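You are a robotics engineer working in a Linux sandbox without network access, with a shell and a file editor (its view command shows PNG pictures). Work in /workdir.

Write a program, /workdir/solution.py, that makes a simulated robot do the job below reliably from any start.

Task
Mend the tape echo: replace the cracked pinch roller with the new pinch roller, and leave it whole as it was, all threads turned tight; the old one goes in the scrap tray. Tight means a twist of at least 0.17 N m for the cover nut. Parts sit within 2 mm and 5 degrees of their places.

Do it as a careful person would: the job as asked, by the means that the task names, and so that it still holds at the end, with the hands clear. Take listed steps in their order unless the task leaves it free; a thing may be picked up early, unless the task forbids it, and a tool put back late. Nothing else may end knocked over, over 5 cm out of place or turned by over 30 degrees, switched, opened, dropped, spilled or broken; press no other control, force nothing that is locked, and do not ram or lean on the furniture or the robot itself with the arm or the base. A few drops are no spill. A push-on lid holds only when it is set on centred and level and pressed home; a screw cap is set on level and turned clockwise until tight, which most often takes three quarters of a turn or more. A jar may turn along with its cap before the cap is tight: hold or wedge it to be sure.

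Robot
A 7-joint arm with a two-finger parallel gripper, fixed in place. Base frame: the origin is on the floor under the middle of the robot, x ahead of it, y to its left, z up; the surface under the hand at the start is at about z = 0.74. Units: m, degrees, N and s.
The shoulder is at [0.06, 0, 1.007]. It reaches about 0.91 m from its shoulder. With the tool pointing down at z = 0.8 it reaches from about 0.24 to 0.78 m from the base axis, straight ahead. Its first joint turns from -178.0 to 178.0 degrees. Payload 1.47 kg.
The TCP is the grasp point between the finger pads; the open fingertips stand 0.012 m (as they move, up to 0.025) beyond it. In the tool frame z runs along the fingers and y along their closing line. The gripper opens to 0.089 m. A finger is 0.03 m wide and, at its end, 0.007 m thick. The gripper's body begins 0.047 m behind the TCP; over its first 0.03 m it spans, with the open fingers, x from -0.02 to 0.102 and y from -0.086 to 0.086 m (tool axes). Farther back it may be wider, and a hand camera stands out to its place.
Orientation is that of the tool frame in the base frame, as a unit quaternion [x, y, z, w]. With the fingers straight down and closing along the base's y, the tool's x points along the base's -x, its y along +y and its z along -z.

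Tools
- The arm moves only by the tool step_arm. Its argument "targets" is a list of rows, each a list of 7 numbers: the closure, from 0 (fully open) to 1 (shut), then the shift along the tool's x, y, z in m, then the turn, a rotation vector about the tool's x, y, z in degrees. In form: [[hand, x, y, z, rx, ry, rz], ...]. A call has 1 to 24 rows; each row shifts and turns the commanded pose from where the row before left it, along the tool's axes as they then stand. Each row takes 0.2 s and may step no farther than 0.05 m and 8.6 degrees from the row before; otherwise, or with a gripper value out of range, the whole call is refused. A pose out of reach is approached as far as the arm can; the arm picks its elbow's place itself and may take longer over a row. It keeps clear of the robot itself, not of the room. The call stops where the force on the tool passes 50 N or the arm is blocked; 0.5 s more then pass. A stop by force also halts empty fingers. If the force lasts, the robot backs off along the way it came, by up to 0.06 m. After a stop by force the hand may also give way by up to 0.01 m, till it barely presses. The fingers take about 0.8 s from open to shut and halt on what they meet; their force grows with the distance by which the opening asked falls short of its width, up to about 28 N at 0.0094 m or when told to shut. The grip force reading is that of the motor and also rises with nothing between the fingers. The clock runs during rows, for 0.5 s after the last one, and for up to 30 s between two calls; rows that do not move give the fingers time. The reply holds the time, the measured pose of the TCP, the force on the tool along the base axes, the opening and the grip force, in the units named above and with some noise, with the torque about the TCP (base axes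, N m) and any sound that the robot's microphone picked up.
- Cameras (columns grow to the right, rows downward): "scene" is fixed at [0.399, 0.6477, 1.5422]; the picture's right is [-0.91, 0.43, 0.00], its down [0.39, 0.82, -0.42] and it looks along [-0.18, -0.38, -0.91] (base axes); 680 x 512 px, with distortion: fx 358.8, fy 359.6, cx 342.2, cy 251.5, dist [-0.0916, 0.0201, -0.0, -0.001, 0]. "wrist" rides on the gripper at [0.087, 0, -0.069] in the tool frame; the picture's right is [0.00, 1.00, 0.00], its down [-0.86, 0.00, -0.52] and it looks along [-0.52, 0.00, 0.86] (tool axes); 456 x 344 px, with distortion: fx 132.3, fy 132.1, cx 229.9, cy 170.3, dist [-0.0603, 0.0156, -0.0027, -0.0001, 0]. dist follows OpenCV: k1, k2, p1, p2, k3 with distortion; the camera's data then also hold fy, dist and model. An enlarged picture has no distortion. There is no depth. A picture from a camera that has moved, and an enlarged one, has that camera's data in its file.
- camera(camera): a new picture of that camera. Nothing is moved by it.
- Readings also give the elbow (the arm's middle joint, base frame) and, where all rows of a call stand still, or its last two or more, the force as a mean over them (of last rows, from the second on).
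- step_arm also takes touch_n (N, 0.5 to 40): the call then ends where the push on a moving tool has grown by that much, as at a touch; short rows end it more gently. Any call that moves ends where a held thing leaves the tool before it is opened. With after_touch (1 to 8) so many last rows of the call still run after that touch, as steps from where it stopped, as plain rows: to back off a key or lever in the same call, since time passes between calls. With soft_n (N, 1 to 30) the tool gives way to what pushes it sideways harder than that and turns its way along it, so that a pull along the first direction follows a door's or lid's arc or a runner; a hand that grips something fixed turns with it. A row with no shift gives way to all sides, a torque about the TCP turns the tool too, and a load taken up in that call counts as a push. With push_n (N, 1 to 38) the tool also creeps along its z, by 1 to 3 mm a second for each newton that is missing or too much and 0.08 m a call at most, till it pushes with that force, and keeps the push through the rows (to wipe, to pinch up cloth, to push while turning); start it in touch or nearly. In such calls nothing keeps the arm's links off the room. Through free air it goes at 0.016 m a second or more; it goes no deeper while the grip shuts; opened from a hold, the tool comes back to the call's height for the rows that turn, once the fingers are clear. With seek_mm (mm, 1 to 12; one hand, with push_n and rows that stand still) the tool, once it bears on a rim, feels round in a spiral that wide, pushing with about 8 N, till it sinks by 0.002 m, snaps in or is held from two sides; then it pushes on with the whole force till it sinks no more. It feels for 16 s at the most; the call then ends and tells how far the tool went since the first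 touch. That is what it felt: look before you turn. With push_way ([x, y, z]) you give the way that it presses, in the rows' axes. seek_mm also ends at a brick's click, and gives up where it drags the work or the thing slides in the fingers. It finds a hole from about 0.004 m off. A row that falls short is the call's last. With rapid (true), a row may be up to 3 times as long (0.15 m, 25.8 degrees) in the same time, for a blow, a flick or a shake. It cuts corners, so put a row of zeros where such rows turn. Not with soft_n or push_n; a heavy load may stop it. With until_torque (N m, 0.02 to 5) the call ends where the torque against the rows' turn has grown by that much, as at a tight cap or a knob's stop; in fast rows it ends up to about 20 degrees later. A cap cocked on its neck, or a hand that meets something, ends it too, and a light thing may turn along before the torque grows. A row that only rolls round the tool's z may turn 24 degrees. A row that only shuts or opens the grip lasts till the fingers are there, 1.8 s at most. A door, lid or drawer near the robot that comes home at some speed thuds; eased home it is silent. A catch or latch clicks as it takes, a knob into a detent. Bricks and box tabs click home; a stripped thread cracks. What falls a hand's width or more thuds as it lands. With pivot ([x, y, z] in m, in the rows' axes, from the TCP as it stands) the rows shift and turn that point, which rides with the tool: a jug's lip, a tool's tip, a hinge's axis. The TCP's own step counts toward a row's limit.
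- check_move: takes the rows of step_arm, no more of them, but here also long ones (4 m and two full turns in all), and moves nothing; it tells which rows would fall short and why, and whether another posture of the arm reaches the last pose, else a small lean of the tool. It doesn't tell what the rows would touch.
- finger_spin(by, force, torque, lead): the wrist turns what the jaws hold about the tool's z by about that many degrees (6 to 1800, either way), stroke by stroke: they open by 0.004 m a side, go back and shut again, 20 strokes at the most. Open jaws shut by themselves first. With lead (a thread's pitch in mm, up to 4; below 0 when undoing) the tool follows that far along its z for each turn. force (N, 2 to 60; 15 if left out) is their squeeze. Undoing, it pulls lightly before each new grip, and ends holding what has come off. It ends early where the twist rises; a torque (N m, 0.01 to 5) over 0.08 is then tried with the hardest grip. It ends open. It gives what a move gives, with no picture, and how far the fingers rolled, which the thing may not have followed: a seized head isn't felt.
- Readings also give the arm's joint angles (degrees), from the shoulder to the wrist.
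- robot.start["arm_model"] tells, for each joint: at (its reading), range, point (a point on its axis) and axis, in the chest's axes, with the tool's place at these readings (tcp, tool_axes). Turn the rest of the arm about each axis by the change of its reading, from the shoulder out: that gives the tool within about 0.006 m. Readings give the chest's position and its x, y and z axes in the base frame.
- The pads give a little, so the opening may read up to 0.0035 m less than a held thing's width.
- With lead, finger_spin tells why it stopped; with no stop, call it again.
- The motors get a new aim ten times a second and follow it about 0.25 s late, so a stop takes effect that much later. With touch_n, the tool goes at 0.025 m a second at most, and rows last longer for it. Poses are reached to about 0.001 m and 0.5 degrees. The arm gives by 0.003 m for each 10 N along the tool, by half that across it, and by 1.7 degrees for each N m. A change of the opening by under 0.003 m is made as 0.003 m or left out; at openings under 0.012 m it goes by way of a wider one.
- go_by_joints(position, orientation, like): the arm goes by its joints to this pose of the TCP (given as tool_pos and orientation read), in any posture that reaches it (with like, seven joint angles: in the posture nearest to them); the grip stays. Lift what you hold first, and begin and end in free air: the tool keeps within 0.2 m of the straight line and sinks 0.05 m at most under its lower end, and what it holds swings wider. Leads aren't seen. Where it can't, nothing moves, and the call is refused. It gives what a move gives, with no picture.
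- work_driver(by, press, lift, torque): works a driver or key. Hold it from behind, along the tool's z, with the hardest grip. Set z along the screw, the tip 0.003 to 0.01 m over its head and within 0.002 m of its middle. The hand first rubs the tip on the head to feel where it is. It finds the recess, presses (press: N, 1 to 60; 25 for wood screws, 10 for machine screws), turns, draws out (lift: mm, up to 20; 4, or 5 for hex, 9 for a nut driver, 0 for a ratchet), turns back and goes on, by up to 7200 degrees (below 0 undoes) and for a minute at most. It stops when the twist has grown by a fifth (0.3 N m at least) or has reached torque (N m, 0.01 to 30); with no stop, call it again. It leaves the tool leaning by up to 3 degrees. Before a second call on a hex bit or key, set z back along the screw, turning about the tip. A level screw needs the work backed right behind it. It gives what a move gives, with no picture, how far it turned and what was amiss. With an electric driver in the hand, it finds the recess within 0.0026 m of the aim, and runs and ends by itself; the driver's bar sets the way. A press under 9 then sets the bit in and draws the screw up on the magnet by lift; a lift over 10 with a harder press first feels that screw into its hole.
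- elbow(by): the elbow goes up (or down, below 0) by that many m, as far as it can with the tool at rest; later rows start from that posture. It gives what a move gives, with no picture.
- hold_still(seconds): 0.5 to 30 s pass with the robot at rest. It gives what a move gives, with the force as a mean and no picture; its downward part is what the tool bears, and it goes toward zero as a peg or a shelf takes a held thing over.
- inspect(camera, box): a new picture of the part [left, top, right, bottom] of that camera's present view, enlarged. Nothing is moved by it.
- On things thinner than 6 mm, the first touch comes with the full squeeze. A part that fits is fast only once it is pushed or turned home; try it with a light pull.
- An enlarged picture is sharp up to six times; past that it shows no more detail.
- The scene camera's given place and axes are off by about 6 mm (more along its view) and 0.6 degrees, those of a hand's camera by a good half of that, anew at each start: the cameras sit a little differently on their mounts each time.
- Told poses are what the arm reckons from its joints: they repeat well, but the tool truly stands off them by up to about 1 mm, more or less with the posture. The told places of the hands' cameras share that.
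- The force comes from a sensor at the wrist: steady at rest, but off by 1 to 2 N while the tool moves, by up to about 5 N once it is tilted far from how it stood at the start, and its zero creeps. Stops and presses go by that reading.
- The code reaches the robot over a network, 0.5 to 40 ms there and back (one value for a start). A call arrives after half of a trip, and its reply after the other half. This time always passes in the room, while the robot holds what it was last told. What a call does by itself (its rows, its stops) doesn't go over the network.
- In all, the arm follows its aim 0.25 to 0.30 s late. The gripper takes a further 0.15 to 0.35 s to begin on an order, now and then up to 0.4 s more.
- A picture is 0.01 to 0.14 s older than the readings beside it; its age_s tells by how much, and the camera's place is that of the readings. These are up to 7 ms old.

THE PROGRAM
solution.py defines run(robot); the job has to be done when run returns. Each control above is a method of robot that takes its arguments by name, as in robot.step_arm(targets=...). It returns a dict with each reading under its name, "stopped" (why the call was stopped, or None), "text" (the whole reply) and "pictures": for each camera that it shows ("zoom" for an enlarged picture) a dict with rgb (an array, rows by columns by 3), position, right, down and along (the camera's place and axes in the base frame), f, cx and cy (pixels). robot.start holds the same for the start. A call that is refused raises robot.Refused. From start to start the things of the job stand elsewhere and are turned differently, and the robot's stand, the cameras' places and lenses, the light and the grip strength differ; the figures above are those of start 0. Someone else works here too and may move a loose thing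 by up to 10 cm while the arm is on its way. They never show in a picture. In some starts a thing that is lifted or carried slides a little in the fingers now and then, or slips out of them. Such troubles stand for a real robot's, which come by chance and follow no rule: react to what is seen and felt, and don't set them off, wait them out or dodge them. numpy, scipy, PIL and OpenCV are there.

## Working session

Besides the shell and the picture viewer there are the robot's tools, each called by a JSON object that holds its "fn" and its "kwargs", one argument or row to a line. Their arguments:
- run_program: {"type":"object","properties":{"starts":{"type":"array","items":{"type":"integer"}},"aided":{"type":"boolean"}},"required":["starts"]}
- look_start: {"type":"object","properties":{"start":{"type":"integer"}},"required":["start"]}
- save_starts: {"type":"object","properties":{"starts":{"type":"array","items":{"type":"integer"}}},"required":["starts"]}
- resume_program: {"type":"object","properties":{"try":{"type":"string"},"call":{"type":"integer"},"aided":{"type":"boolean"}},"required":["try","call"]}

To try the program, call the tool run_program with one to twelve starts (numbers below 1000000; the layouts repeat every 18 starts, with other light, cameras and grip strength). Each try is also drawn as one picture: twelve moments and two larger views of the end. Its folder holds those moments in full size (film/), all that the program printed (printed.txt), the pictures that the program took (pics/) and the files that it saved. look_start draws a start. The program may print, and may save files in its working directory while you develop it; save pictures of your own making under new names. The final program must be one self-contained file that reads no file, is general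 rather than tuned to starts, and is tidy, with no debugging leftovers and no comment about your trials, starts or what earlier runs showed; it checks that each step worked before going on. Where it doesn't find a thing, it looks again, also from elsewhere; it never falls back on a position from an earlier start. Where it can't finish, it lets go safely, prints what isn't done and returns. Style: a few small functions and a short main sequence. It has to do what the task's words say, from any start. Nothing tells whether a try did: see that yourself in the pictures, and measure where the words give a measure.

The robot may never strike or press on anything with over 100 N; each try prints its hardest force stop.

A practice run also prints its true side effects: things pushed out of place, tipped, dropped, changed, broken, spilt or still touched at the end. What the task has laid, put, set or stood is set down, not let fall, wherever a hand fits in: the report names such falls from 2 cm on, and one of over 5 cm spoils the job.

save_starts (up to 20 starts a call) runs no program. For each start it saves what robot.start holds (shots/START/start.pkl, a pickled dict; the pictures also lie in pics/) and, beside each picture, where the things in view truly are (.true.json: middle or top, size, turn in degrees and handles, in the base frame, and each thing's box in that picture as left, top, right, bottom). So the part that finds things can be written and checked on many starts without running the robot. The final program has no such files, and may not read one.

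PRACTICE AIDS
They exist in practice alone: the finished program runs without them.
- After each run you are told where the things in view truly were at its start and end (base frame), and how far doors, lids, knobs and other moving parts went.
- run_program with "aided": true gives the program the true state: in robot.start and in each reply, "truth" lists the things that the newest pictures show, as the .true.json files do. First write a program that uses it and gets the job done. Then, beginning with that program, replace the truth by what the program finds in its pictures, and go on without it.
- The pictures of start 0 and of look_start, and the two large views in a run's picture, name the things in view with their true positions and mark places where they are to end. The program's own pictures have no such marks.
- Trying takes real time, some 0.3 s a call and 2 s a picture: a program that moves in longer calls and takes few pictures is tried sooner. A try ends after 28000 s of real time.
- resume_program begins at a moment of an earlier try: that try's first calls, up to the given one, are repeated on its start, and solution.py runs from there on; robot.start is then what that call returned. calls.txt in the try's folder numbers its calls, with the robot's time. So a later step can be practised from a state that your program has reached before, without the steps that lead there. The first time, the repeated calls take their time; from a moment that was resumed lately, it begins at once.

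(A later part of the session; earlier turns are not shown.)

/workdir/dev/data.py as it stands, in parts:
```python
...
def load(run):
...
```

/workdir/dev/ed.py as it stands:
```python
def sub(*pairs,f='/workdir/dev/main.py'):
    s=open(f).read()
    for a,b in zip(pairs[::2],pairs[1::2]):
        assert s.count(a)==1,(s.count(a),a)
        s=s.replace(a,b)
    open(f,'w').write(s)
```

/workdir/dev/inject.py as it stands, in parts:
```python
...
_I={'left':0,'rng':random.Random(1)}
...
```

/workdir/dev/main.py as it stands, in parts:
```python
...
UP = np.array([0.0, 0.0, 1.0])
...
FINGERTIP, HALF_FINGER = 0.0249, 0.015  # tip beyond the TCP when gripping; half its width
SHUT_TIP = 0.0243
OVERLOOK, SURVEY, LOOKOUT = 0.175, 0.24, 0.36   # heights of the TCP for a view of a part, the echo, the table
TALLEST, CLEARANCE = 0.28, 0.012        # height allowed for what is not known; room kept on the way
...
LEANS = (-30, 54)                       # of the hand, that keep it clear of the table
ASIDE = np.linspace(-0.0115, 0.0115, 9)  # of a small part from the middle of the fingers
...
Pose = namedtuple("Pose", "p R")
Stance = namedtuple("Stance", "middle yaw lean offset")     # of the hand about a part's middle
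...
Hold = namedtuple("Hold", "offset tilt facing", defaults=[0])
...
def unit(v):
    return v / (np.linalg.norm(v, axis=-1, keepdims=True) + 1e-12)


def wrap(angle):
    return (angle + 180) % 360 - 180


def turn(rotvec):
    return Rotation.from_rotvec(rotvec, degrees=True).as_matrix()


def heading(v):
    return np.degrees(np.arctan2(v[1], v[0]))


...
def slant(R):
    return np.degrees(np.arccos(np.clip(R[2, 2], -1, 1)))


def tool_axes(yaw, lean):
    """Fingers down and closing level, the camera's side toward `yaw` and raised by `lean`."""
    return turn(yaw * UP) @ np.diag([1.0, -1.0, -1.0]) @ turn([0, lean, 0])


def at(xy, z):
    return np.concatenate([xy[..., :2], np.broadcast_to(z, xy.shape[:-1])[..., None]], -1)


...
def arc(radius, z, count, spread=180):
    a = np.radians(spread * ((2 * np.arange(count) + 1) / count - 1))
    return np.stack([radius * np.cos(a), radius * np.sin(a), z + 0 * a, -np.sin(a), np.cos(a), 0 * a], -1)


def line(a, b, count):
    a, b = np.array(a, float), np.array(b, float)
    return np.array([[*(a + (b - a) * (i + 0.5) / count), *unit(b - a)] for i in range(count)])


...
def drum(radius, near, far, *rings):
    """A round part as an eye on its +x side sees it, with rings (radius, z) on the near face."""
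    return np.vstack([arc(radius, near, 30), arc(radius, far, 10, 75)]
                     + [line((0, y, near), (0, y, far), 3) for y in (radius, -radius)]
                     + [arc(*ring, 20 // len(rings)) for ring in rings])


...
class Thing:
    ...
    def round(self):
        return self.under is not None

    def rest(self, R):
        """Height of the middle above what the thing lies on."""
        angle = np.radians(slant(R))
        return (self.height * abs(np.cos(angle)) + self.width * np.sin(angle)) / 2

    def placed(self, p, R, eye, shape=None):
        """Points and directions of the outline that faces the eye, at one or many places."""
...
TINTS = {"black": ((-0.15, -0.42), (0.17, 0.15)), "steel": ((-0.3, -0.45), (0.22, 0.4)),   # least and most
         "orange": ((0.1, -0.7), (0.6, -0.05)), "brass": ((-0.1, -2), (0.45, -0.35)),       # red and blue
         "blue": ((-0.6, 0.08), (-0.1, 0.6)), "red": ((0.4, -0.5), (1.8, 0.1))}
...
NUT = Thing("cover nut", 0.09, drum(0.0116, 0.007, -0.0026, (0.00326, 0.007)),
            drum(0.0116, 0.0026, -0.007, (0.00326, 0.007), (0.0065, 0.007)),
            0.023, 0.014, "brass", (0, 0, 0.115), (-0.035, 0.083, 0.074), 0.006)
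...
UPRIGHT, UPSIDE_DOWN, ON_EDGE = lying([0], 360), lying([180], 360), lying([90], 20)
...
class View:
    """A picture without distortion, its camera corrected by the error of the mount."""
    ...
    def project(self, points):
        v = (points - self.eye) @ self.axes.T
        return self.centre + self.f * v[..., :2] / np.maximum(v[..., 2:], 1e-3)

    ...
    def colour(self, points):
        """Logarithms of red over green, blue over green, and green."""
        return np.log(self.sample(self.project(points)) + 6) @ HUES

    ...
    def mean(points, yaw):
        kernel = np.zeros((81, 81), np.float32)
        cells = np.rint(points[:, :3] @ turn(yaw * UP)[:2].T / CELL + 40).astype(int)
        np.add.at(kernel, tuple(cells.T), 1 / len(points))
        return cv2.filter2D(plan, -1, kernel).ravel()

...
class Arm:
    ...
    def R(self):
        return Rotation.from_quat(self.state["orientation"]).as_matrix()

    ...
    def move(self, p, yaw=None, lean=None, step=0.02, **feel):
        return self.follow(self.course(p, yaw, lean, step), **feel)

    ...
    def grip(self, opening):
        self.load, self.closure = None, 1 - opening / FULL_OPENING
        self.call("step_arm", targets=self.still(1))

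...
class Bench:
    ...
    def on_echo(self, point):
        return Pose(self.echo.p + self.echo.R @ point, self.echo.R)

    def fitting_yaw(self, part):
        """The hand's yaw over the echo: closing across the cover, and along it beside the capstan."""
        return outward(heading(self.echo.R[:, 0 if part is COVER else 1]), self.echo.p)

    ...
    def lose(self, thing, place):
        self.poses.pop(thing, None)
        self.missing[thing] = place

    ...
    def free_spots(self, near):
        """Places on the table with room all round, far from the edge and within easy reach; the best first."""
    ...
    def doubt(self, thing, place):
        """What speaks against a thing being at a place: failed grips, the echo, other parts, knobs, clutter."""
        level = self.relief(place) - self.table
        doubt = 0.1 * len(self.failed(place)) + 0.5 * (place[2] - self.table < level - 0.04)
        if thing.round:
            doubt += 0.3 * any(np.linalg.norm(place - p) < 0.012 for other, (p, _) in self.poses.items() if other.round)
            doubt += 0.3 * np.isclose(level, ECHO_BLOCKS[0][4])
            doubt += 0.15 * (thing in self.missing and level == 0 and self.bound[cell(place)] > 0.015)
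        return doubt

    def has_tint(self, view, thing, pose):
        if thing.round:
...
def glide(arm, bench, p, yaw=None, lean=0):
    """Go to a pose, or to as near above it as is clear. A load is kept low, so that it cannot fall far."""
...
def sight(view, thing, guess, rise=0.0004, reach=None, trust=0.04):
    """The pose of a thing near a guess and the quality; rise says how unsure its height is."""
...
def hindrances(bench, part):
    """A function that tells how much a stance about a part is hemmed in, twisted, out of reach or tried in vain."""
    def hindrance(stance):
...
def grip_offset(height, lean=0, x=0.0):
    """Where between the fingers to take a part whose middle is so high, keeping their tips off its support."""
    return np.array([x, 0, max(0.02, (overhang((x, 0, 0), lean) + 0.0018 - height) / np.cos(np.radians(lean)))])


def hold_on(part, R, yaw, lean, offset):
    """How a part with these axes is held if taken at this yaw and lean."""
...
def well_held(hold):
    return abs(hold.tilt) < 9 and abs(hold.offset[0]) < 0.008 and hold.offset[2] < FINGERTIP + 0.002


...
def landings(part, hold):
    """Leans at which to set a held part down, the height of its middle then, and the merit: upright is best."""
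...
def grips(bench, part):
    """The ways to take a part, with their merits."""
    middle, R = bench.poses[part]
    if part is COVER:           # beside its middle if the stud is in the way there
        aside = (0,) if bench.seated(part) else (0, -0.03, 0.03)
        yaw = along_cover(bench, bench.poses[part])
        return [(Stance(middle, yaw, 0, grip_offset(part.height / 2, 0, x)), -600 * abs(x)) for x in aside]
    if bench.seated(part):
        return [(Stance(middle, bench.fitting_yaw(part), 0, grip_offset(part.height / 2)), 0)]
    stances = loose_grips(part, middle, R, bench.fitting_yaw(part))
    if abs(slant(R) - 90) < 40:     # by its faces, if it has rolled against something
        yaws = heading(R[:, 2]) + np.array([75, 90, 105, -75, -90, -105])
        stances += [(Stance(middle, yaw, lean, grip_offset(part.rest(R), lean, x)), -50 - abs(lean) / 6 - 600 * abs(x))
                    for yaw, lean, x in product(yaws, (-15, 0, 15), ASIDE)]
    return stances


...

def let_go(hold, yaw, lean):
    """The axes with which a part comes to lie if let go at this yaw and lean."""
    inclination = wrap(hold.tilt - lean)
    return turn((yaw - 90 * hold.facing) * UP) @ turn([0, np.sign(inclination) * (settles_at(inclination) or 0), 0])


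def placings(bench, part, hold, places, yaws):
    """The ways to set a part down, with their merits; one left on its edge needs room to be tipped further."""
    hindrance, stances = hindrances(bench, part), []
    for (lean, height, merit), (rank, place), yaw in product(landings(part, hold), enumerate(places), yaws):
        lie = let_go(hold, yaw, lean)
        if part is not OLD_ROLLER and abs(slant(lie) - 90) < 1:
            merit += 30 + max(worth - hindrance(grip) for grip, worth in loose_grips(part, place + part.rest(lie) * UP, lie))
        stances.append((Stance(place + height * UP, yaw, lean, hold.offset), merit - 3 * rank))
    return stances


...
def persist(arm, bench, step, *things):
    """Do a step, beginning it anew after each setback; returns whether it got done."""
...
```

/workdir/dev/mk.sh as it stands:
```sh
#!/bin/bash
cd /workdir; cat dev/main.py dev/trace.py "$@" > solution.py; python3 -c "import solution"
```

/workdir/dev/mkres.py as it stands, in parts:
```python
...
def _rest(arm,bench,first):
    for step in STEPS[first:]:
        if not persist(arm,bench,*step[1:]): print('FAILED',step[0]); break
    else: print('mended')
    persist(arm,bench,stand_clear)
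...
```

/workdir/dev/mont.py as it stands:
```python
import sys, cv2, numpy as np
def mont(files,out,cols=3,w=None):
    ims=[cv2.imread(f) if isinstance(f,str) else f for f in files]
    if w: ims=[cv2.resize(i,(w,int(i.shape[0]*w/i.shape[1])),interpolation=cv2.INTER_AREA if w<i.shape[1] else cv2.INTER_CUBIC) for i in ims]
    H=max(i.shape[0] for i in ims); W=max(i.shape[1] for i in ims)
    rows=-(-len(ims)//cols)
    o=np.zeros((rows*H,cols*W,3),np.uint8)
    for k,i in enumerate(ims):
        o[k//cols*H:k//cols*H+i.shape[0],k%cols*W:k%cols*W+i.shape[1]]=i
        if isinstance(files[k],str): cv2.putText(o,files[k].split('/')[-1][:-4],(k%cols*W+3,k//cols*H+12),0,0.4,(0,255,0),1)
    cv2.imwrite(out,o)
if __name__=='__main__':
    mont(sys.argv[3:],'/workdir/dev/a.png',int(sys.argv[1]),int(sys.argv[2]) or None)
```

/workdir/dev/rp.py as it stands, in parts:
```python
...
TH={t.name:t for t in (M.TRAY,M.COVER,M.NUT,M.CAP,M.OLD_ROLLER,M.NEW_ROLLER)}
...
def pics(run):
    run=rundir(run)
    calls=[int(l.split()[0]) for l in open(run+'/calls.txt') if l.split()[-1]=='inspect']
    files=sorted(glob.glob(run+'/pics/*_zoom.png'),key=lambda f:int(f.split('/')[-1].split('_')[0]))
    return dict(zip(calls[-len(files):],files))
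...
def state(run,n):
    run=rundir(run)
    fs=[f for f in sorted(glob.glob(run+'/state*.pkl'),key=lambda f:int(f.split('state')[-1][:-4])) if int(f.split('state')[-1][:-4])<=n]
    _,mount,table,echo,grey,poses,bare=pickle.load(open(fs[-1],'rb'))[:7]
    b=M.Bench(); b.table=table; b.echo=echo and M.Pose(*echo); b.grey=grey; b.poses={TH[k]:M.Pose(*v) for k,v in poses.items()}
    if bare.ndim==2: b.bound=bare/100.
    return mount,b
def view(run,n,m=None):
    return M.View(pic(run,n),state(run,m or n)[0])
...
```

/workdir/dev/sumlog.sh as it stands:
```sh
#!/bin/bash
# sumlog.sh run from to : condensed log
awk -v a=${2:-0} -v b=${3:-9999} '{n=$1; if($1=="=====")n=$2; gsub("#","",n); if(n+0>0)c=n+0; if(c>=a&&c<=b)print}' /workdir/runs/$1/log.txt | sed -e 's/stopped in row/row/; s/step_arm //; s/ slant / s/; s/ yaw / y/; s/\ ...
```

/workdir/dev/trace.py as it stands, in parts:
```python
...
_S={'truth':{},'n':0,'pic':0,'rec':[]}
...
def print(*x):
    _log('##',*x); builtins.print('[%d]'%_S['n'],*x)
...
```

```bash
cd /workdir && python3 - <<'EOF'
import sys; sys.path.insert(0,'dev')
from ed import sub
s=open('dev/main.py').read()
a=s.index("    stances = loose_grips(part, middle, R, bench.fitting_yaw(part))"); b=s.index("def let_go(")
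s=s[:a]+'''    if abs(slant(R) - 90) > 70:
        return loose_grips(part, middle, R, bench.fitting_yaw(part) + np.arange(0, 360, 10))
    sides = range(0, 360, 90 if abs(slant(R) - 90) < 35 else 180)       # by its faces too, if it stands on edge
    return [(stance, merit - abs(skew) / 3) for skew in (0, -12, 12)
            for stance, merit in loose_grips(part, middle, R, heading(R[:, 2]) + skew + np.array(sides))]


def loose_grips(part, middle, R, yaws):
    """The ways to take a loose round part; one that lies wrong is best taken so that it can be tipped."""
    stances = []
    for lean, x, shallow in product(range(LEANS[0], LEANS[1], 15), ASIDE, (False, True)):
        offset = grip_offset(part.rest(R), lean, x)
        if offset[2] > SHALLOW + 0.0002:
            continue
        for yaw in yaws:
            hold = hold_on(part, R, yaw, lean, at(offset, SHALLOW) if shallow else offset)
            cost = 14 * (not well_held(hold)) + 5 * abs(hold.facing) + 4 * shallow + abs(lean) / 6 + 600 * abs(x)
            stances.append((Stance(middle, yaw, lean, hold.offset), max(way[2] for way in landings(part, hold)) - cost))
    return stances


'''+s[b:]
open('dev/main.py','w').write(s)
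sub('''    hindrance, stances = hindrances(bench, part), []
    for (lean''','''    hindrance, stances = hindrances(bench, part), []
    tipping = sorted(loose_grips(part, None, ON_EDGE[0], (0, 180)), key=lambda grip: grip[1]) if part.round else []
    tipping = {(grip.yaw, grip.lean): (grip, worth) for grip, worth in tipping}.values()
    for (lean''',
'''            merit += 30 + max(worth - hindrance(grip) for grip, worth in loose_grips(part, place + part.rest(lie) * UP, lie))
''','''            middle, way = place + part.rest(lie) * UP, heading(lie[:, 2])
            merit += 30 + max(worth - hindrance(grip._replace(middle=middle, yaw=way + grip.yaw)) for grip, worth in tipping)
''',
'''SHUT_TIP = 0.0243
''','''SHUT_TIP, SHALLOW = 0.0243, 0.0235      # tip beyond the TCP when shut; a part's middle in the shallowest grip
''')
EOF
cat > /tmp/t.py <<'EOF'
import sys,time; sys.path.insert(0,'dev')
from rp import *
mount,b=state('037_start13',700)
def show(part,pose):
    b.poses[part]=pose; t=time.time(); st=M.grips(b,part); h=M.hindrances(b,part)
    best=sorted(st,key=lambda e:h(e[0])-e[1])[:4]
    print(len(st),'%.1fs'%(time.time()-t),[(int(M.wrap(s.yaw-b.fitting_yaw(part))),int(s.lean),(s.offset[::2]*1000).round().tolist(),int(m),int(h(s))) for s,m in best])
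show(M.NUT,M.Pose(np.array([0.4497,0.133,0.8173]),M.turn(-22.7*M.UP)@M.turn([0,90,0])))
show(M.NUT,b.on_echo((-0.035,0.083,0.081)))
show(M.NUT,b.on_echo((-0.035,0.04,0.075)))
show(M.NUT,M.Pose(b.on_echo((-0.035,0.04,0.077)).p,b.echo.R@M.turn([0,90,0])))
show(M.NUT,M.Pose(b.on_echo((-0.136,0.04,0.0115)).p,b.echo.R@M.turn([90,0,0])))
t=time.time(); hold=M.Hold(np.array([0.0112,0,0.0235]),150.7); st=M.placings(b,M.CAP,hold,b.free_spots(b.echo.p),range(0,360,15)); print(time.time()-t)
EOF
python3 /tmp/t.py
```

```text
984 0.6s [(-3, 0, [-12.0, 20.0], -63, 31), (176, 0, [12.0, 20.0], -63, 32), (-3, 0, [-12.0, 24.0], -67, 31), (176, 0, [12.0, 24.0], -67, 32)]
1728 0.8s [(170, 0, [0.0, 20.0], 0, 1), (80, 0, [0.0, 20.0], 0, 2), (90, 0, [0.0, 20.0], 0, 2), (-40, 0, [0.0, 20.0], 0, 2)]
1728 0.9s [(0, 0, [-12.0, 24.0], -24, 15), (-180, 0, [12.0, 24.0], -24, 16), (10, 0, [-12.0, 24.0], -24, 22), (10, 0, [-9.0, 24.0], -23, 30)]
984 0.6s [(0, 0, [-12.0, 20.0], -64, 15), (-180, 0, [12.0, 20.0], -64, 16), (0, 0, [-12.0, 24.0], -68, 15), (-180, 0, [12.0, 24.0], -68, 16)]
984 0.6s [(90, -15, [-9.0, 21.0], -65, 21), (90, -15, [-12.0, 22.0], -67, 21), (90, -15, [-9.0, 24.0], -69, 21), (90, -15, [-12.0, 24.0], -71, 21)]
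1.1896164417266846
```

```bash
cd /workdir && cat > dev/x8.py <<'EOF'
def _drop_at(arm,bench,part,p,lean):
    q=bench.on_echo(p).p; yaw=bench.fitting_yaw(part)
    glide(arm,bench,q-tool_axes(yaw,lean)@arm.hold.offset,yaw,lean); arm.move(q-tool_axes(yaw,lean)@arm.hold.offset,yaw,lean)
    arm.grip(0.05); arm.robot.hold_still(seconds=0.5); bench.lose(part,q); _I['dropped']=part; _I['bench']=bench
    arm.move(arm.p+0.03*UP)
def _drops(arm,bench,part,spots):
    ok=persist(arm,bench,fetch,part)
    for p,lean in spots:
        if ok:
            n=_S['n']; _drop_at(arm,bench,part,p,lean); ok=persist(arm,bench,fetch,part); print('TRIAL',p,ok,_S['n']-n)
    return ok
def experiment(arm,bench):
    ok=_drops(arm,bench,NUT,[((-0.015,0.031,0.138),0),((-0.02,0.045,0.135),0),((-0.003,0.008,0.14),0),((-0.012,0.026,0.138),0),((-0.025,0.05,0.125),0),((-0.016,0.036,0.138),0),((0,0,0.135),0)])
    if ok: _rest(arm,bench,11)
    else: persist(arm,bench,stand_clear)
EOF
python3 dev/mkres.py 026_start16 271 inject.py x8.py
```

```text
(no output)
```

{"fn": "resume_program", "kwargs": {
  "try": "026_start16",
  "call": 271,
  "aided": true
}}

```text
start 16: the program ran to its end; ended at 1921 s after 1104 calls; force stops 0; side effects: none; picture: runs/038_start16/film.png
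truly, at the start (base frame, m): tape echo middle [0.436, 0.308, 0.8], turned -56.0 degrees; new pinch roller middle [0.343, 0.622, 0.747], turned -119.0 degrees; head cover middle [0.406, 0.288, 0.827], turned -56.0 degrees; cover nut middle [0.406, 0.288, 0.855], turned -56.0 degrees; scrap tray top [0.467, 0.527, 0.744], turned 117.0 degrees; tape echo time knob middle [0.362, 0.258, 0.778], turned to 135.0 degrees (shut 0.0, open 270.0); tape echo repeat knob middle [0.385, 0.223, 0.778], turned to 135.0 degrees (shut 0.0, open 270.0)
truly, at the end (base frame, m): tape echo middle [0.436, 0.308, 0.8], turned -56.0 degrees; head cover middle [0.406, 0.287, 0.827], turned -56.0 degrees; cover nut middle [0.427, 0.328, 0.817], turned -44.0 degrees; cracked pinch roller middle [0.468, 0.526, 0.751], turned 105.0 degrees; scrap tray top [0.468, 0.527, 0.744], turned 117.0 degrees; tape echo time knob middle [0.362, 0.258, 0.778], turned to 135.0 degrees (shut 0.0, open 270.0); tape echo repeat knob middle [0.385, 0.223, 0.778], turned to 135.0 degrees (shut 0.0, open 270.0); tape echo mix knob middle [0.409, 0.188, 0.778], turned to 135.0 degrees (shut 0.0, open 270.0)
truly, parts that move: tape echo time knob turns from 0 (shut) to 270 (open) degrees: 135 at the start, 135 to 135 on the way, 135 at the end; tape echo repeat knob turns from 0 (shut) to 270 (open) degrees: 135 at the start, 135 to 135 on the way, 135 at the end; tape echo mix knob turns from 0 (shut) to 270 (open) degrees: 135 at the start, 135 to 135 on the way, 135 at the end; blue card box left front ear turns from 90 (shut) to 0 (open) degrees: -0 at the start, -0 to -0 on the way, -0 at the end; blue card box left side turns from 90 (shut) to 0 (open) degrees: 0 at the start, 0 to 0 on the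 way, 0 at the end; blue card box left back ear turns from 90 (shut) to 0 (open) degrees: 0 at the start, 0 to 0 on the way, 0 at the end; blue card box front wall turns from 90 (shut) to 0 (open) degrees: -0 at the start, -0 to -0 on the way, -0 at the end; blue card box wall top turns from 90 (shut) to 0 (open) degrees: -0 at the start, -0 to -0 on the way, -0 at the end
[328]   had lain [-15.  60.  81.] 180
[370] TRIAL (-0.015, 0.031, 0.138) True 81
[488] Setback: the cover nut is not to be seen
[607] Setback: the cover nut is not to be seen
[731] Setback: the cover nut is not to be seen
[848] Setback: the cover nut is not to be seen
[981] Setback: the cover nut is not to be seen
[1106] Setback: the cover nut is not to be seen
[1239] Setback: the cover nut is not to be seen
[1373] Setback: the cover nut is not to be seen
[1373] TRIAL (-0.02, 0.045, 0.135) False 1003
```

```bash
cd /workdir && dev/sumlog.sh 038_start16 372 410 170 | grep -v "hold_still\|tape echo\|track" | head -30; grep "cover nut q" runs/038_start16/log.txt | awk '{n=substr($1,2)+0; if(n>372)print}' | sed 's/\[ /[/g; s/  */ /g' | awk -F'err ' '{split(substr($2,2),e," "); if (e[1]*e[1]+e[2]*e[2]<100) print}' | cut -c1-150 | head -8
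```

```text
===== 375 fetch cover nut t 681.6
 378 changes cover nut ['err [-21.6 -40.5 37.7] tilt 57', 'err [1.5 2. -4.8] tilt 57', 'err [-216.5 88. -70.3] tilt 57', 'err [-190.5 96. -70.3] tilt 57', 'err [-210.5 10
 #379 cover nut q 0.27 [0.3994 0.279 0.8592] s90 y-60.0 err [-27.6 -49. 42.2] tilt 57 M 0.00 D 0.00
 #380 cover nut q 0.59 [0.4269 0.328 0.8186] s55 y-146.6 err [-0.1 0. 1.6] tilt 57 M 0.30 D 0.00
 #381 cover nut q 0.04 [0.202 0.4103 0.7467] s0 y39.8 err [-225. 82.3 -70.3] tilt 57 M 0.00 D 0.00
 #382 cover nut q 0.04 [0.2353 0.4325 0.7467] s0 y138.8 err [-191.7 104.5 -70.3] tilt 57 M 0.00 D 0.00
 #383 cover nut q 0.03 [0.227 0.4365 0.7467] s0 y-136.5 err [-200. 108.5 -70.3] tilt 57 M 0.00 D 0.00
 #384 cover nut q 0.04 [0.2267 0.4102 0.7467] s0 y23.6 err [-200.3 82.2 -70.3] tilt 57 M 0.00 D 0.00
 #386 cover nut q 0.68 [0.4229 0.3261 0.8166] s125 y33.6 err [-4.1 -1.9 -0.4] tilt 57 M 0.00 D 0.00
 386 pin_down cover nut [0.4229 0.3261 0.8166] err [-4.1 -1.9 -0.4] tilt 57 M 0.00
 #397 cover nut q 0.80 [0.4672 0.5261 0.7507] s0 y70.0 err [40.2 198.1 -66.3] tilt 57 M 0.46 D 0.30
 #398 cover nut q 0.45 [0.6023 0.1613 0.7512] s90 y-136.8 err [175.3 -166.7 -65.8] tilt 57 M 0.00 D 0.15
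 #399 cover nut q 0.59 [0.6543 0.2037 0.7512] s90 y-141.0 err [227.3 -124.3 -65.8] tilt 57 M 0.26 D 0.15
 #400 cover nut q 0.45 [0.2057 0.303 0.7512] s90 y104.3 err [-221.3 -25. -65.8] tilt 57 M 0.00 D 0.15
 #401 cover nut q 0.30 [0.589 0.1491 0.7512] s90 y49.3 err [162. -178.9 -65.8] tilt 57 M 0.00 D 0.00
 #402 cover nut q 0.61 [0.6543 0.2038 0.7512] s90 y-141.4 err [227.3 -124.2 -65.8] tilt 57 M 0.29 D 0.15
 #403 cover nut q 0.44 [0.0072 0.494 0.7512] s90 y77.7 err [-419.8 166. -65.8] tilt 57 M 0.00 D 0.15
 #404 cover nut q 0.43 [0.2265 0.2198 0.7512] s90 y119.2 err [-200.5 -108.2 -65.8] tilt 57 M 0.00 D 0.15
 #380 cover nut q 0.59 [0.4269 0.328 0.8186] slant 55 yaw -146.6 err [-0.1 0. 1.6] tilt 57 M 0.30 D 0.00
 #386 cover nut q 0.68 [0.4229 0.3261 0.8166] slant 125 yaw 33.6 err [-4.1 -1.9 -0.4] tilt 57 M 0.00 D 0.00
 #421 cover nut q 0.63 [0.4232 0.3264 0.8186] slant 125 yaw 33.3 err [-3.8 -1.6 1.6] tilt 57 M 0.00 D 0.00
 #453 cover nut q 0.62 [0.4233 0.3266 0.8186] slant 124 yaw 33.3 err [-3.7 -1.4 1.6] tilt 57 M 0.00 D 0.00
 #472 cover nut q 0.60 [0.4231 0.3266 0.8186] slant 125 yaw 33.1 err [-3.9 -1.4 1.6] tilt 57 M 0.00 D 0.00
 #495 cover nut q 0.47 [0.4247 0.3277 0.8122] slant 0 yaw 65.2 err [-2.3 -0.3 -4.8] tilt 57 M 0.32 D 0.00
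 #501 cover nut q 0.37 [0.4207 0.3222 0.8167] slant 90 yaw 55.7 err [-6.3 -5.8 -0.3] tilt 57 M 0.00 D 0.00
 #503 cover nut q 0.69 [0.4255 0.3279 0.8139] slant 56 yaw -148.1 err [-1.5 -0.1 -3.1] tilt 57 M 0.00 D 0.00
```

```bash
cd /workdir && python3 dev/rp.py 038_start16 4 320 380 386 421 503 && python3 dev/tints2.py && python3 - <<'EOF'
import sys; sys.path.insert(0,'/workdir/dev')
from rp import *
out=pickle.load(open('/tmp/tints.pkl','rb'))
for o in out:
    if o[0][:3] in('038','037') and o[2]=='cover nut' and o[3]<0.006 and o[9]>20: print(o[0][:3],o[1],round(o[4],2),int(o[5]),o[9],(np.median(np.log(o[6]+6)@M.HUES,0)[:2]-o[7]).round(2),np.median(o[6],0).round(),end=' | ')
EOF
```

```text
037 688 0.63 89 90 [ 0.22 -0.75] [107.  80.  26.] | 037 694 0.77 90 90 [ 0.24 -0.86] [91. 67. 17.] | 037 697 0.75 89 90 [ 0.23 -0.87] [116.  87.  26.] | 037 703 0.68 90 90 [ 0.23 -0.75] [114.  85.  26.] | 037 709 0.56 89 90 [ 0.2  -0.89] [85. 77. 39.] | 037 718 0.67 89 90 [ 0.2 -0.7] [98. 74. 23.] | 037 724 0.63 89 90 [ 0.23 -0.9 ] [85. 73. 30.] | 037 733 0.7 90 90 [ 0.2  -0.76] [114.  87.  28.] | 037 748 0.75 90 90 [ 0.21 -0.75] [110.  81.  25.] | 037 754 0.63 89 90 [ 0.23 -0.88] [84. 75. 30.] | 037 763 0.7 90 90 [ 0.22 -0.77] [104.  78.  24.] | 037 776 0.66 90 90 [ 0.22 -0.76] [102.  77.  26.] | 037 782 0.66 90 90 [ 0.25 -0.73] [67. 46. 14.] | 037 792 0.77 90 90 [ 0.22 -0.75] [107.  79.  25.] | 037 798 0.66 89 90 [ 0.2  -0.89] [82. 81. 39.] | 038 302 0.8 0 180 [ 0.19 -0.71] [205. 162.  59.] | 038 309 0.67 0 180 [ 0.27 -0.99] [144. 104.  25.] | 038 312 0.73 179 180 [ 0.25 -0.91] [140. 107.  36.] | 038 318 0.57 179 180 [ 0.19 -0.74] [219. 182.  60.] | 038 324 0.65 179 180 [ 0.17 -0.58] [102.  91.  37.] | 038 329 0.66 179 180 [ 0.13 -0.22] [92. 71. 43.] | 038 333 0.72 96 96 [ 0.25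 -0.38] [104.  78.  36.] | 038 380 0.59 55 57 [-0.07 -0.4 ] [92. 90. 39.] | 038 386 0.68 124 57 [-0.01  0.04] [41. 40. 34.] | 038 421 0.63 124 57 [ 0.   -0.01] [38. 37. 29.] | 038 453 0.62 124 57 [ 0.01 -0.06] [37. 35. 27.] | 038 472 0.6 124 57 [ 0.   -0.03] [36. 35. 27.] | 038 495 0.47 0 57 [ 0.03 -0.41] [121.  87.  33.] | 038 503 0.69 55 57 [-0.03 -0.1 ] [111.  97.  63.] | 038 538 0.65 124 57 [ 0. -0.] [42. 40. 32.] | 038 568 0.75 53 57 [-0.03 -0.37] [87. 85. 40.] | 038 574 0.71 55 57 [-0.03 -0.06] [111.  94.  61.] | 038 591 0.66 124 57 [ 0.02 -0.05] [37. 36. 27.] | 038 616 0.59 50 57 [-0.06 -0.36] [83. 80. 35.] | 038 624 0.71 55 57 [-0.03 -0.09] [106.  92.  58.] | 038 627 0.65 59 57 [ 0.25 -0.86] [190. 142.  41.] | 038 629 0.65 124 57 [0.02 0.  ] [36. 35. 27.] | 038 662 0.65 124 57 [-0.01  0.02] [35. 34. 25.] | 038 690 0.75 53 57 [-0.04 -0.37] [85. 84. 39.] | 038 698 0.69 55 57 [-0.02 -0.13] [97. 87. 56.] | 038 715 0.62 124 57 [-0.02  0.02] [40. 39. 29.] | 038 737 0.51 90 57 [ 0.13 -0.67] [196. 143.  46.] | 038 745 0.68 124 57 [-0.  0.] [40. 38. 31.] | 038 780 0.64 124 57 [ 0.01 -0.02] [37. 35. 26.] | 038 814 0.64 124 57 [ 0.01 -0.02] [36. 36. 28.] | 038 857 0.63 50 57 [-0.06 -0.33] [87. 84. 37.] | 038 899 0.64 124 57 [-0.   -0.03] [37. 35. 27.] | 038 938 0.72 53 57 [-0.03 -0.39] [81. 77. 36.] | 038 942 0.69 124 57 [0.02 0.  ] [40. 38. 29.] | 038 961 0.59 124 57 [ 0.03 -0.05] [39. 38. 29.] | 038 990 0.61 51 57 [-0.07 -0.35] [84. 81. 36.] | 038 1030 0.63 124 57 [-0.    0.01] [38. 37. 30.] | 038 1065 0.75 54 57 [-0.04 -0.37] [94. 90. 44.] | 038 1070 0.68 56 57 [-0.03 -0.1 ] [109.  93.  61.] | 038 1090 0.65 124 57 [0.02 0.01] [38. 37. 29.] | 038 1113 0.52 90 57 [ 0.17 -0.78] [183. 131.  37.] | 038 1122 0.67 124 57 [ 0.01 -0.  ] [44. 41. 33.] | 038 1125 0.65 59 57 [ 0.23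 -0.83] [182. 136.  47.] | 038 1127 0.67 124 57 [ 0.01 -0.01] [35. 35. 27.] | 038 1160 0.57 55 57 [-0.01 -0.11] [105.  95.  58.] | 038 1197 0.71 54 57 [-0.04 -0.37] [96. 95. 43.] | 038 1203 0.66 124 57 [0.01 0.  ] [40. 38. 30.] | 038 1223 0.63 124 57 [-0.01 -0.04] [38. 36. 28.] | 038 1246 0.57 55 57 [-0.06 -0.39] [86. 83. 36.] | 038 1253 0.77 55 57 [-0.   -0.12] [93. 88. 53.] | 038 1256 0.62 59 57 [ 0.23 -0.77] [186. 141.  52.] | 038 1258 0.76 55 57 [-0.01 -0.15] [109.  99.  62.] | 038 1293 0.61 124 57 [0.01 0.03] [35. 34. 27.] | 038 1331 0.62 124 57 [ 0.04 -0.02] [33. 31. 24.] | 
```

View /workdir/dev/a.png

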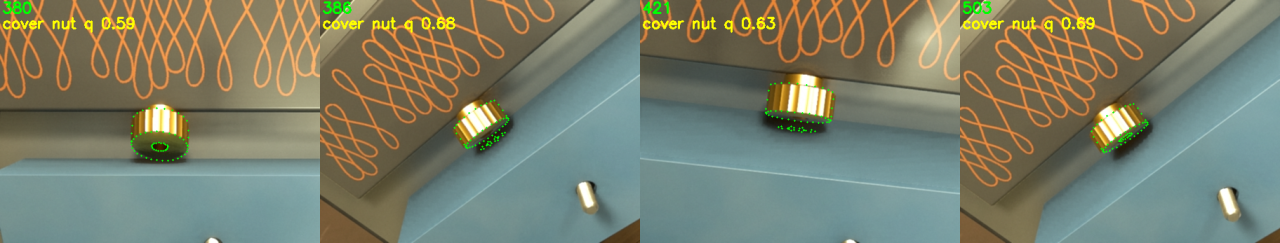

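```bash
cd /workdir && cat > dev/w1.py <<'EOF'
import sys,time,os; sys.path.insert(0,'/workdir/dev')
from rp import *
NAMES={'cracked roller':'cracked pinch roller','new roller':'new pinch roller'}
def sightings(lo=24):
  for rd in sorted(glob.glob('/workdir/runs/0[2-9][0-9]_*')):
    if not os.path.exists(rd+'/rec.pkl') or int(rd.split('/')[-1][:3])<lo or '/035_' in rd: continue
    try: rec=pickle.load(open(rd+'/rec.pkl','rb')); P=pics(rd); _,b=state(rd,99999)
    except Exception as e: continue
    for r in rec:
        th=TH.get(r[1]); t=r[9].get(NAMES.get(r[1],r[1]))
        if not th or not th.round or not t or r[0] not in P: continue
        mk=lambda r=r,P=P:M.View(dict(rgb=cv2.imread(P[r[0]])[:,:,::-1],f=r[7],cx=r[8][0],cy=r[8][1],position=r[5],right=r[6][0],down=r[6][1],along=r[6][2]),np.zeros(6))
        yield rd.split('/')[-1],r,th,t,b,mk
if __name__=='__main__':
    out=[]
    for run,r,th,t,b,mk in sightings():
        if r[4]<0.4: continue
        v=mk(); pose=M.Pose(r[2],r[3]); err=np.linalg.norm(r[2]-t['centre'])
        c=v.colour(th.placed(*pose,v.eye,M.arc(0.37*th.width,0,24))[0])[:,:2]-b.grey
        ins={k:(np.clip(c,*box)==c).all(1).mean() for k,box in M.TINTS.items()}
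        out.append((run,r[0],th.name,err,ins,t['tilt']))
    for name in ('new roller','cracked roller','roller cap','cover nut'):
        th=TH[name]
        for lab,sel in (('true',lambda o:o[3]<0.006),('false',lambda o:o[3]>0.02)):
            O=[o for o in out if o[2]==name and sel(o)]
            if O: print(name,lab,len(O),np.percentile([o[4][th.tint] for o in O],[0,1,5,25,50,75,95]).round(2), {k:round(np.percentile([o[4][k] for o in O],90),2) for k in ('black','orange','steel','brass')} if lab=='true' else '')
EOF
python3 dev/w1.py
```

```text
new roller true 250 [0.33 0.46 0.58 0.75 0.79 0.96 1.  ] {'black': np.float64(1.0), 'orange': np.float64(0.25), 'steel': np.float64(1.0), 'brass': np.float64(0.25)}
new roller false 351 [0.08 0.12 0.42 0.83 1.   1.   1.  ] 
cracked roller true 96 [0.25 0.29 0.33 0.71 0.75 0.89 1.  ] {'black': np.float64(0.21), 'orange': np.float64(1.0), 'steel': np.float64(0.21), 'brass': np.float64(0.75)}
roller cap true 518 [0.83 1.   1.   1.   1.   1.   1.  ] {'black': np.float64(1.0), 'orange': np.float64(0.04), 'steel': np.float64(1.0), 'brass': np.float64(0.0)}
roller cap false 590 [0.   0.   0.21 1.   1.   1.   1.  ] 
cover nut true 291 [0.42 0.46 0.5  0.83 0.96 1.   1.  ] {'black': np.float64(0.33), 'orange': np.float64(0.12), 'steel': np.float64(0.5), 'brass': np.float64(1.0)}
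cover nut false 295 [0.   0.   0.   0.27 0.88 1.   1.  ] 
```

```bash
cd /workdir && sed -i 's/0.37\*th.width/0.42*th.width/' dev/w1.py && python3 dev/w1.py | grep true | cut -c1-200 | sed 's/np.float64//g'; cat > dev/w2.py <<'EOF'
from w1 import *
import collections
def run(label):
    res=collections.Counter(); qs=[]
    for run,r,th,t,b,mk in sightings(37):
        if th is not M.NUT or t['tilt'] not in (57,90) or np.linalg.norm(r[2]-t['centre'])>0.008: continue
        true=M.turn((-146.6 if t['tilt']==57 else -21)*M.UP)@M.turn([0,t['tilt'],0]); v=mk()
        for name,g in (('blind',np.eye(3)),('guess',true)):
            p=np.array(t['centre'])+(th.rest(g)-th.rest(true))*M.UP
            pose,q=M.sight(v,th,M.Pose(p,g),0.004)
            res[t['tilt'],name,bool(pose.R[:,2]@true[:,2]>0.9)]+=1; qs.append(q)
    print(label,sorted(res.items()),np.mean(qs).round(3))
run(sys.argv[1])
EOF
cd dev && python3 w2.py before && cd .. && python3 - <<'EOF'
import sys; sys.path.insert(0,'dev')
from ed import sub
sub('''            outline, axis = (self.top, R[:, 2]) if np.mean((eye - p) @ R[:, 2]) > 0 else (self.under, -R[:, 2])
''','''            facing = np.mean(unit(eye - p) @ R[:, 2])
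            outline, axis = (self.top, R[:, 2]) if facing > 0 else (self.under, -R[:, 2])
            if self is NUT and abs(facing) < 0.4:
                outline = NUT_ASIDE[int(facing < 0)]
''','''CAP = Thing(''','''NUT_ASIDE = [np.vstack([drum(0.0116, near, near - 0.0096), arc(0.0065, end, 10, 80)]        # with the collar in view
                       + [line((0, y, end), (0, y, 0.4 * end), 3) for y in (0.0065, -0.0065)])
             for near, end in ((0.007, -0.007), (0.0026, 0.007))]
CAP = Thing(''')
EOF
cd dev && python3 w2.py collar
```

```text
new roller true 250 [0.33 0.46 0.58 0.75 0.83 1.   1.  ] {'black': (1.0), 'orange': (0.29), 'steel': (1.0), 'brass': (0.25)}
cracked roller true 96 [0.25 0.25 0.29 0.75 0.79 0.84 0.97] {'black': (0.21), 'orange': (0.92), 'steel': (0.25), 'brass': (0.79)}
roller cap true 518 [0.79 0.96 1.   1.   1.   1.   1.  ] {'black': (1.0), 'orange': (0.12), 'steel': (1.0), 'brass': (0.01)}
cover nut true 291 [0.5  0.54 0.58 0.79 0.88 1.   1.  ] {'black': (0.29), 'orange': (0.17), 'steel': (0.42), 'brass': (1.0)}
before [((57, 'blind', False), 12), ((57, 'blind', True), 36), ((57, 'guess', False), 7), ((57, 'guess', True), 41), ((90, 'blind', True), 15), ((90, 'guess', True), 15)] 0.697Traceback (most recent call last):
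  File "/workdir/dev/w2.py", line 13, in <module>
    run(sys.argv[1])
    ~~~^^^^^^^^^^^^^
  File "/workdir/dev/w2.py", line 10, in run
    pose,q=M.sight(v,th,M.Pose(p,g),0.004)
           ~~~~~~~^^^^^^^^^^^^^^^^^^^^^^^^
  File "/workdir/dev/main.py", line 700, in sight
    return sight_round(view, thing, guess, rise, reach or 0.009, trust)
  File "/workdir/dev/main.py", line 728, in sight_round
    other = best([pose.R @ turn([180, 0, 0])], tip)
  File "/workdir/dev/main.py", line 719, in best
    return match(view, thing, tries, 0.0015, np.array([0.005, 0.005, rise, tip, tip, 8]))
  File "/workdir/dev/main.py", line 361, in match
    return best_fit(refine(view, thing, pose, slack, axes) for _, pose in best)
  File "/workdir/dev/main.py", line 351, in best_fit
    return max(fits, key=lambda fit: fit[1])
  File "/workdir/dev/main.py", line 361, in <genexpr>
    return best_fit(refine(view, thing, pose, slack, axes) for _, pose in best)
                    ~~~~~~^^^^^^^^^^^^^^^^^^^^^^^^^^^^^^^^
  File "/workdir/dev/main.py", line 343, in refine
    error = misfit(x)
  File "/workdir/dev/main.py", line 337, in misfit
    return ((view.project(thing.placed(*pose(x), view.eye)[0]) - uv) * normal).sum(-1)
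             ~~~~~~~~~~~~~~~~~~~~~~~~~~~~~~~~~~~~~~~~~~~~~~~~~~^~~~
ValueError: operands could not be broadcast together with shapes (62,2) (66,2) 
```

```bash
cd /workdir && sed -i 's/arc(0.0065, end, 10, 80)\]/arc(0.0065, end, 12, 80)]/; s/(0, y, 0.4 \* end), 3)/(0, y, 0.4 * end), 4)/' dev/main.py && cd dev && python3 w2.py collar; python3 - <<'EOF'
from w1 import *
from mont import mont
ims=[]
for run,r,th,t,b,mk in sightings():
    if th is M.OLD_ROLLER and r[4]>0.4 and np.linalg.norm(r[2]-t['centre'])<0.006:
        v=mk(); pose=M.Pose(r[2],r[3]); pts=th.placed(*pose,v.eye,M.arc(0.42*th.width,0,24))[0]
        c=v.colour(pts)[:,:2]-b.grey; s=(np.clip(c,*M.TINTS['orange'])==c).all(1).mean()
        if s<0.45:
            print(run,r[0],round(s,2),np.median(c,0).round(2),end='|')
            im=v.rgb[:,:,::-1].astype('u1').copy()
            for u in v.project(pts): cv2.circle(im,tuple(int(x) for x in u),1,(0,255,0),-1)
            ims.append(im[80:260,130:330])
mont(ims[:8],'a.png',8,160)
EOF
```

```text
collar [((57, 'blind', False), 6), ((57, 'blind', True), 42), ((57, 'guess', False), 2), ((57, 'guess', True), 46), ((90, 'blind', True), 15), ((90, 'guess', True), 15)] 0.709
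024_start3 159 0.33 [ 0.68 -0.45]|024_start5 160 0.25 [ 0.66 -0.52]|024_start7 165 0.29 [ 0.73 -0.35]|026_start10 160 0.29 [ 0.69 -0.39]|026_start11 159 0.33 [ 0.64 -0.53]|026_start14 164 0.29 [ 0.7  -0.39]|026_start15 160 0.42 [ 0.72 -0.35]|026_start16 160 0.29 [ 0.45 -0.71]|026_start17 159 0.42 [ 0.52 -0.48]|026_start9 159 0.42 [ 0.73 -0.61]|034_start13 710 0.29 [ 0.64 -0.39]|036_start13 162 0.29 [ 0.68 -0.45]|037_start13 162 0.25 [ 0.68 -0.42]|
```

View /workdir/dev/a.png

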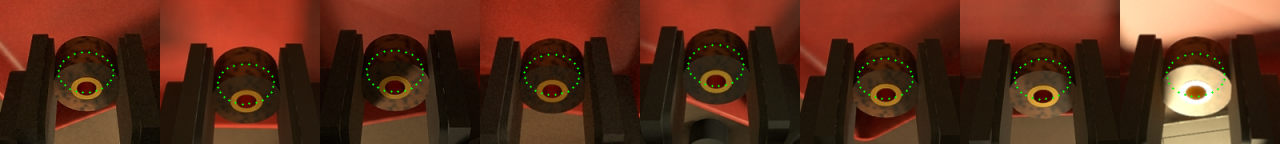

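```bash
cd /workdir && python3 - <<'EOF'
import sys; sys.path.insert(0,'dev')
from ed import sub
sub('''        if thing.round:
            patch = np.vstack([arc(0.37 * thing.width, 0.45 * thing.height, 16), arc(thing.width / 2, 0, 6, 60)])
        else:
            patch = thing.top * [0.7, 0.7, 1, 1, 1, 1]
        tint = np.median(view.colour(thing.placed(*pose, view.eye, patch)[0]), 0)[:2] - self.grey
        return (np.clip(tint, *TINTS[thing.tint]) == tint).all()
''','''        """Whether a fair share of a thing at this pose has its colour; the rest may glare or mirror."""
        patch = arc(0.4 * thing.width, 0, 24) if thing.round else thing.top * [0.7, 0.7, 1, 1, 1, 1]
        tint = view.colour(thing.placed(*pose, view.eye, patch)[0])[:, :2] - self.grey
        return (np.clip(tint, *TINTS[thing.tint]) == tint).all(1).mean() > 0.35
''','"orange": ((0.1, -0.7), (0.6, -0.05)),','"orange": ((0.1, -0.8), (0.85, -0.05)),')
sub('[((-0.015,0.031,0.138),0),','[',f='/workdir/dev/x8.py')
EOF
python3 dev/mkres.py 026_start16 271 inject.py x8.py
```

```text
(no output)
```

{"fn": "resume_program", "kwargs": {
  "try": "026_start16",
  "call": 271,
  "aided": true
}}

```text
start 16: the program ran to its end; ended at 1184 s after 712 calls; force stops 0; side effects: none; picture: runs/039_start16/film.png
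truly, at the start (base frame, m): tape echo middle [0.436, 0.308, 0.8], turned -56.0 degrees; new pinch roller middle [0.343, 0.622, 0.747], turned -119.0 degrees; head cover middle [0.406, 0.288, 0.827], turned -56.0 degrees; cover nut middle [0.406, 0.288, 0.855], turned -56.0 degrees; scrap tray top [0.467, 0.527, 0.744], turned 117.0 degrees; tape echo time knob middle [0.362, 0.258, 0.778], turned to 135.0 degrees (shut 0.0, open 270.0); tape echo repeat knob middle [0.385, 0.223, 0.778], turned to 135.0 degrees (shut 0.0, open 270.0)
truly, at the end (base frame, m): 
truly, parts that move: tape echo time knob turns from 0 (shut) to 270 (open) degrees: 135 at the start, 135 to 135 on the way, 135 at the end; tape echo repeat knob turns from 0 (shut) to 270 (open) degrees: 135 at the start, 135 to 135 on the way, 135 at the end; tape echo mix knob turns from 0 (shut) to 270 (open) degrees: 135 at the start, 135 to 135 on the way, 135 at the end; blue card box left front ear turns from 90 (shut) to 0 (open) degrees: -0 at the start, -0 to -0 on the way, -0 at the end; blue card box left side turns from 90 (shut) to 0 (open) degrees: 0 at the start, 0 to 0 on the way, 0 at the end; blue card box left back ear turns from 90 (shut) to 0 (open) degrees: 0 at the start, 0 to 0 on the way, 0 at the end; blue card box left lid wing turns from 90 (shut) to 0 (open) degrees: 0 at the start, 0 to 0 on the way, 0 at the end; blue card box wall top turns from 90 (shut) to 0 (open) degrees: -0 at the start, -0 to -0 on the way, -0 at the end
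[328]   had lain [ 2. 41. 83.] 118
[379] TRIAL (-0.02, 0.045, 0.135) True 90
[417]   had lain [-36.  85.  85.] 90
[443] TRIAL (-0.003, 0.008, 0.14) True 64
[584]   had lain [-11.  39.  78.] 149
[639] TRIAL (-0.012, 0.026, 0.138) True 196
[678]   had lain [-20.  51.  81.] 0
[679] TRIAL (-0.025, 0.05, 0.125) True 40
[715]   had lain [-15.  51.  81.] 180
[755] Setback: the hand cannot get there with the cover nut
[787] Setback: the hand cannot get there with the cover nut
[820] Setback: the hand cannot get there with the cover nut
[853] Setback: the hand cannot get there with the cover nut
[885] Setback: the hand cannot get there with the cover nut
[917] Setback: the hand cannot get there with the cover nut
[949] Setback: the hand cannot get there with the cover nut
[981] Setback: the hand cannot get there with the cover nut
[981] TRIAL (-0.016, 0.036, 0.138) False 302
```

```bash
cd /workdir; dev/sumlog.sh 039_start16 700 790 170 | grep -v "hold_still\|tape echo\|track" | awk '/check/{c++; if(c>3) next} {print}' | head -30; dev/sumlog.sh 039_start16 445 585 170 | grep  "pin_down\|changes\|Setb" | head -20
```

```text
 700 pin_down cover nut [0.439 0.3284 0.8207] err [-0. -0.6 -0.3] tilt 180 M 0.43
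 #705 cover nut q 0.59 [0.4382 0.3293 0.8208] s180 y-101.4 err [-0.8 0.3 -0.2] tilt 180 M 0.32 
 707 best_stance cover nut at [0.4382 0.3293 0.8207] rel 7 lean 0 x -0.003 [3, 3, 0, 0, 0, 0]
 #711 cover nut q 0.61 [0.4379 0.3288 0.8209] s180 y-156.2 err [-1.1 -0.2 -0.1] tilt 180 M 0.33 
## had lain [-15. 51. 81.] 180
 #716 cover nut q 0.67 [0.4377 0.3291 0.8328] s179 y-127.6 err [-0.3 0.1 -0.2] tilt 180 hold [-2.7 -0.4 20.1] tilt -179.2 kept 0.65 slid 0.67
 718 best_stance cover nut at [0.324 0.504 0.7477] rel 2 lean 6 x -0.003 [0, 0, 0, 0, 0, 0]
 #720 cover nut q 0.67 [0.3242 0.5047 0.7845] s175 y63.8 err [-0.8 -0.3 -0.5] tilt 174 hold [-2.7 -0.3 20.1] tilt -178.7 kept 0.67 slid 0.67
 722 {'touch_n': 2.5} t 1098.9 [0.3244, 0.5048, 0.7682] F [0.4, 1.2, 0.1] w 0.0239 gf 27.9 row 11: touch 
 #730 cover nut q 0.61 [0.3248 0.5045 0.7468] s180 y-123.9 err [-0.2 0.5 -1.2] tilt 174 M 0.29 
 731 check would fall short: row 1, 2 (row 1: joint 6 at its end (1 is at the shoulder); short by 0.071 m and 16.0 degree
 732 check would fall short: row 1, 2 (row 1: joint 6 at its end (1 is at the shoulder); short by 0.071 m and 19.0 degree
 733 check would fall short: row 1, 2 (row 1: joint 6 at its end (1 is at the shoulder); short by 0.071 m and 22.0 degree
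## Setback: the hand cannot get there with the cover nut
 #762 cover nut q 0.62 [0.3246 0.5045 0.7468] s180 y-133.7 err [-0.4 0.5 -1.2] tilt 174 M 0.30 
## Setback: the hand cannot get there with the cover nut
 454 changes cover nut ['err [-26.5 -31.5 36.7] tilt 149', 'err [-3.7 -0.2 -5.8] tilt 149', 'err [-129.7 175.8 -71.3] tilt 149', 'err [28.3 203.8 -67.3] tilt 149', 'err [
 483 pin_down cover nut [0.437 0.3161 0.8253] err [5. -2.9 7.3] tilt 149 M 0.00
 502 pin_down cover nut [0.4341 0.3205 0.8137] err [2.1 1.5 -4.3] tilt 149 M 0.00
 524 pin_down cover nut [0.4329 0.319 0.8167] err [0.9 0. -1.3] tilt 149 M 0.00
 544 pin_down cover nut [0.4299 0.3203 0.8097] err [-2.1 1.3 -8.3] tilt 149 M 0.00
 546 pin_down cover nut [0.4342 0.3202 0.8151] err [2.2 1.2 -2.9] tilt 149 M 0.00
 569 pin_down cover nut [0.4316 0.319 0.8167] err [-0.4 0. -1.3] tilt 149 M 0.51
```

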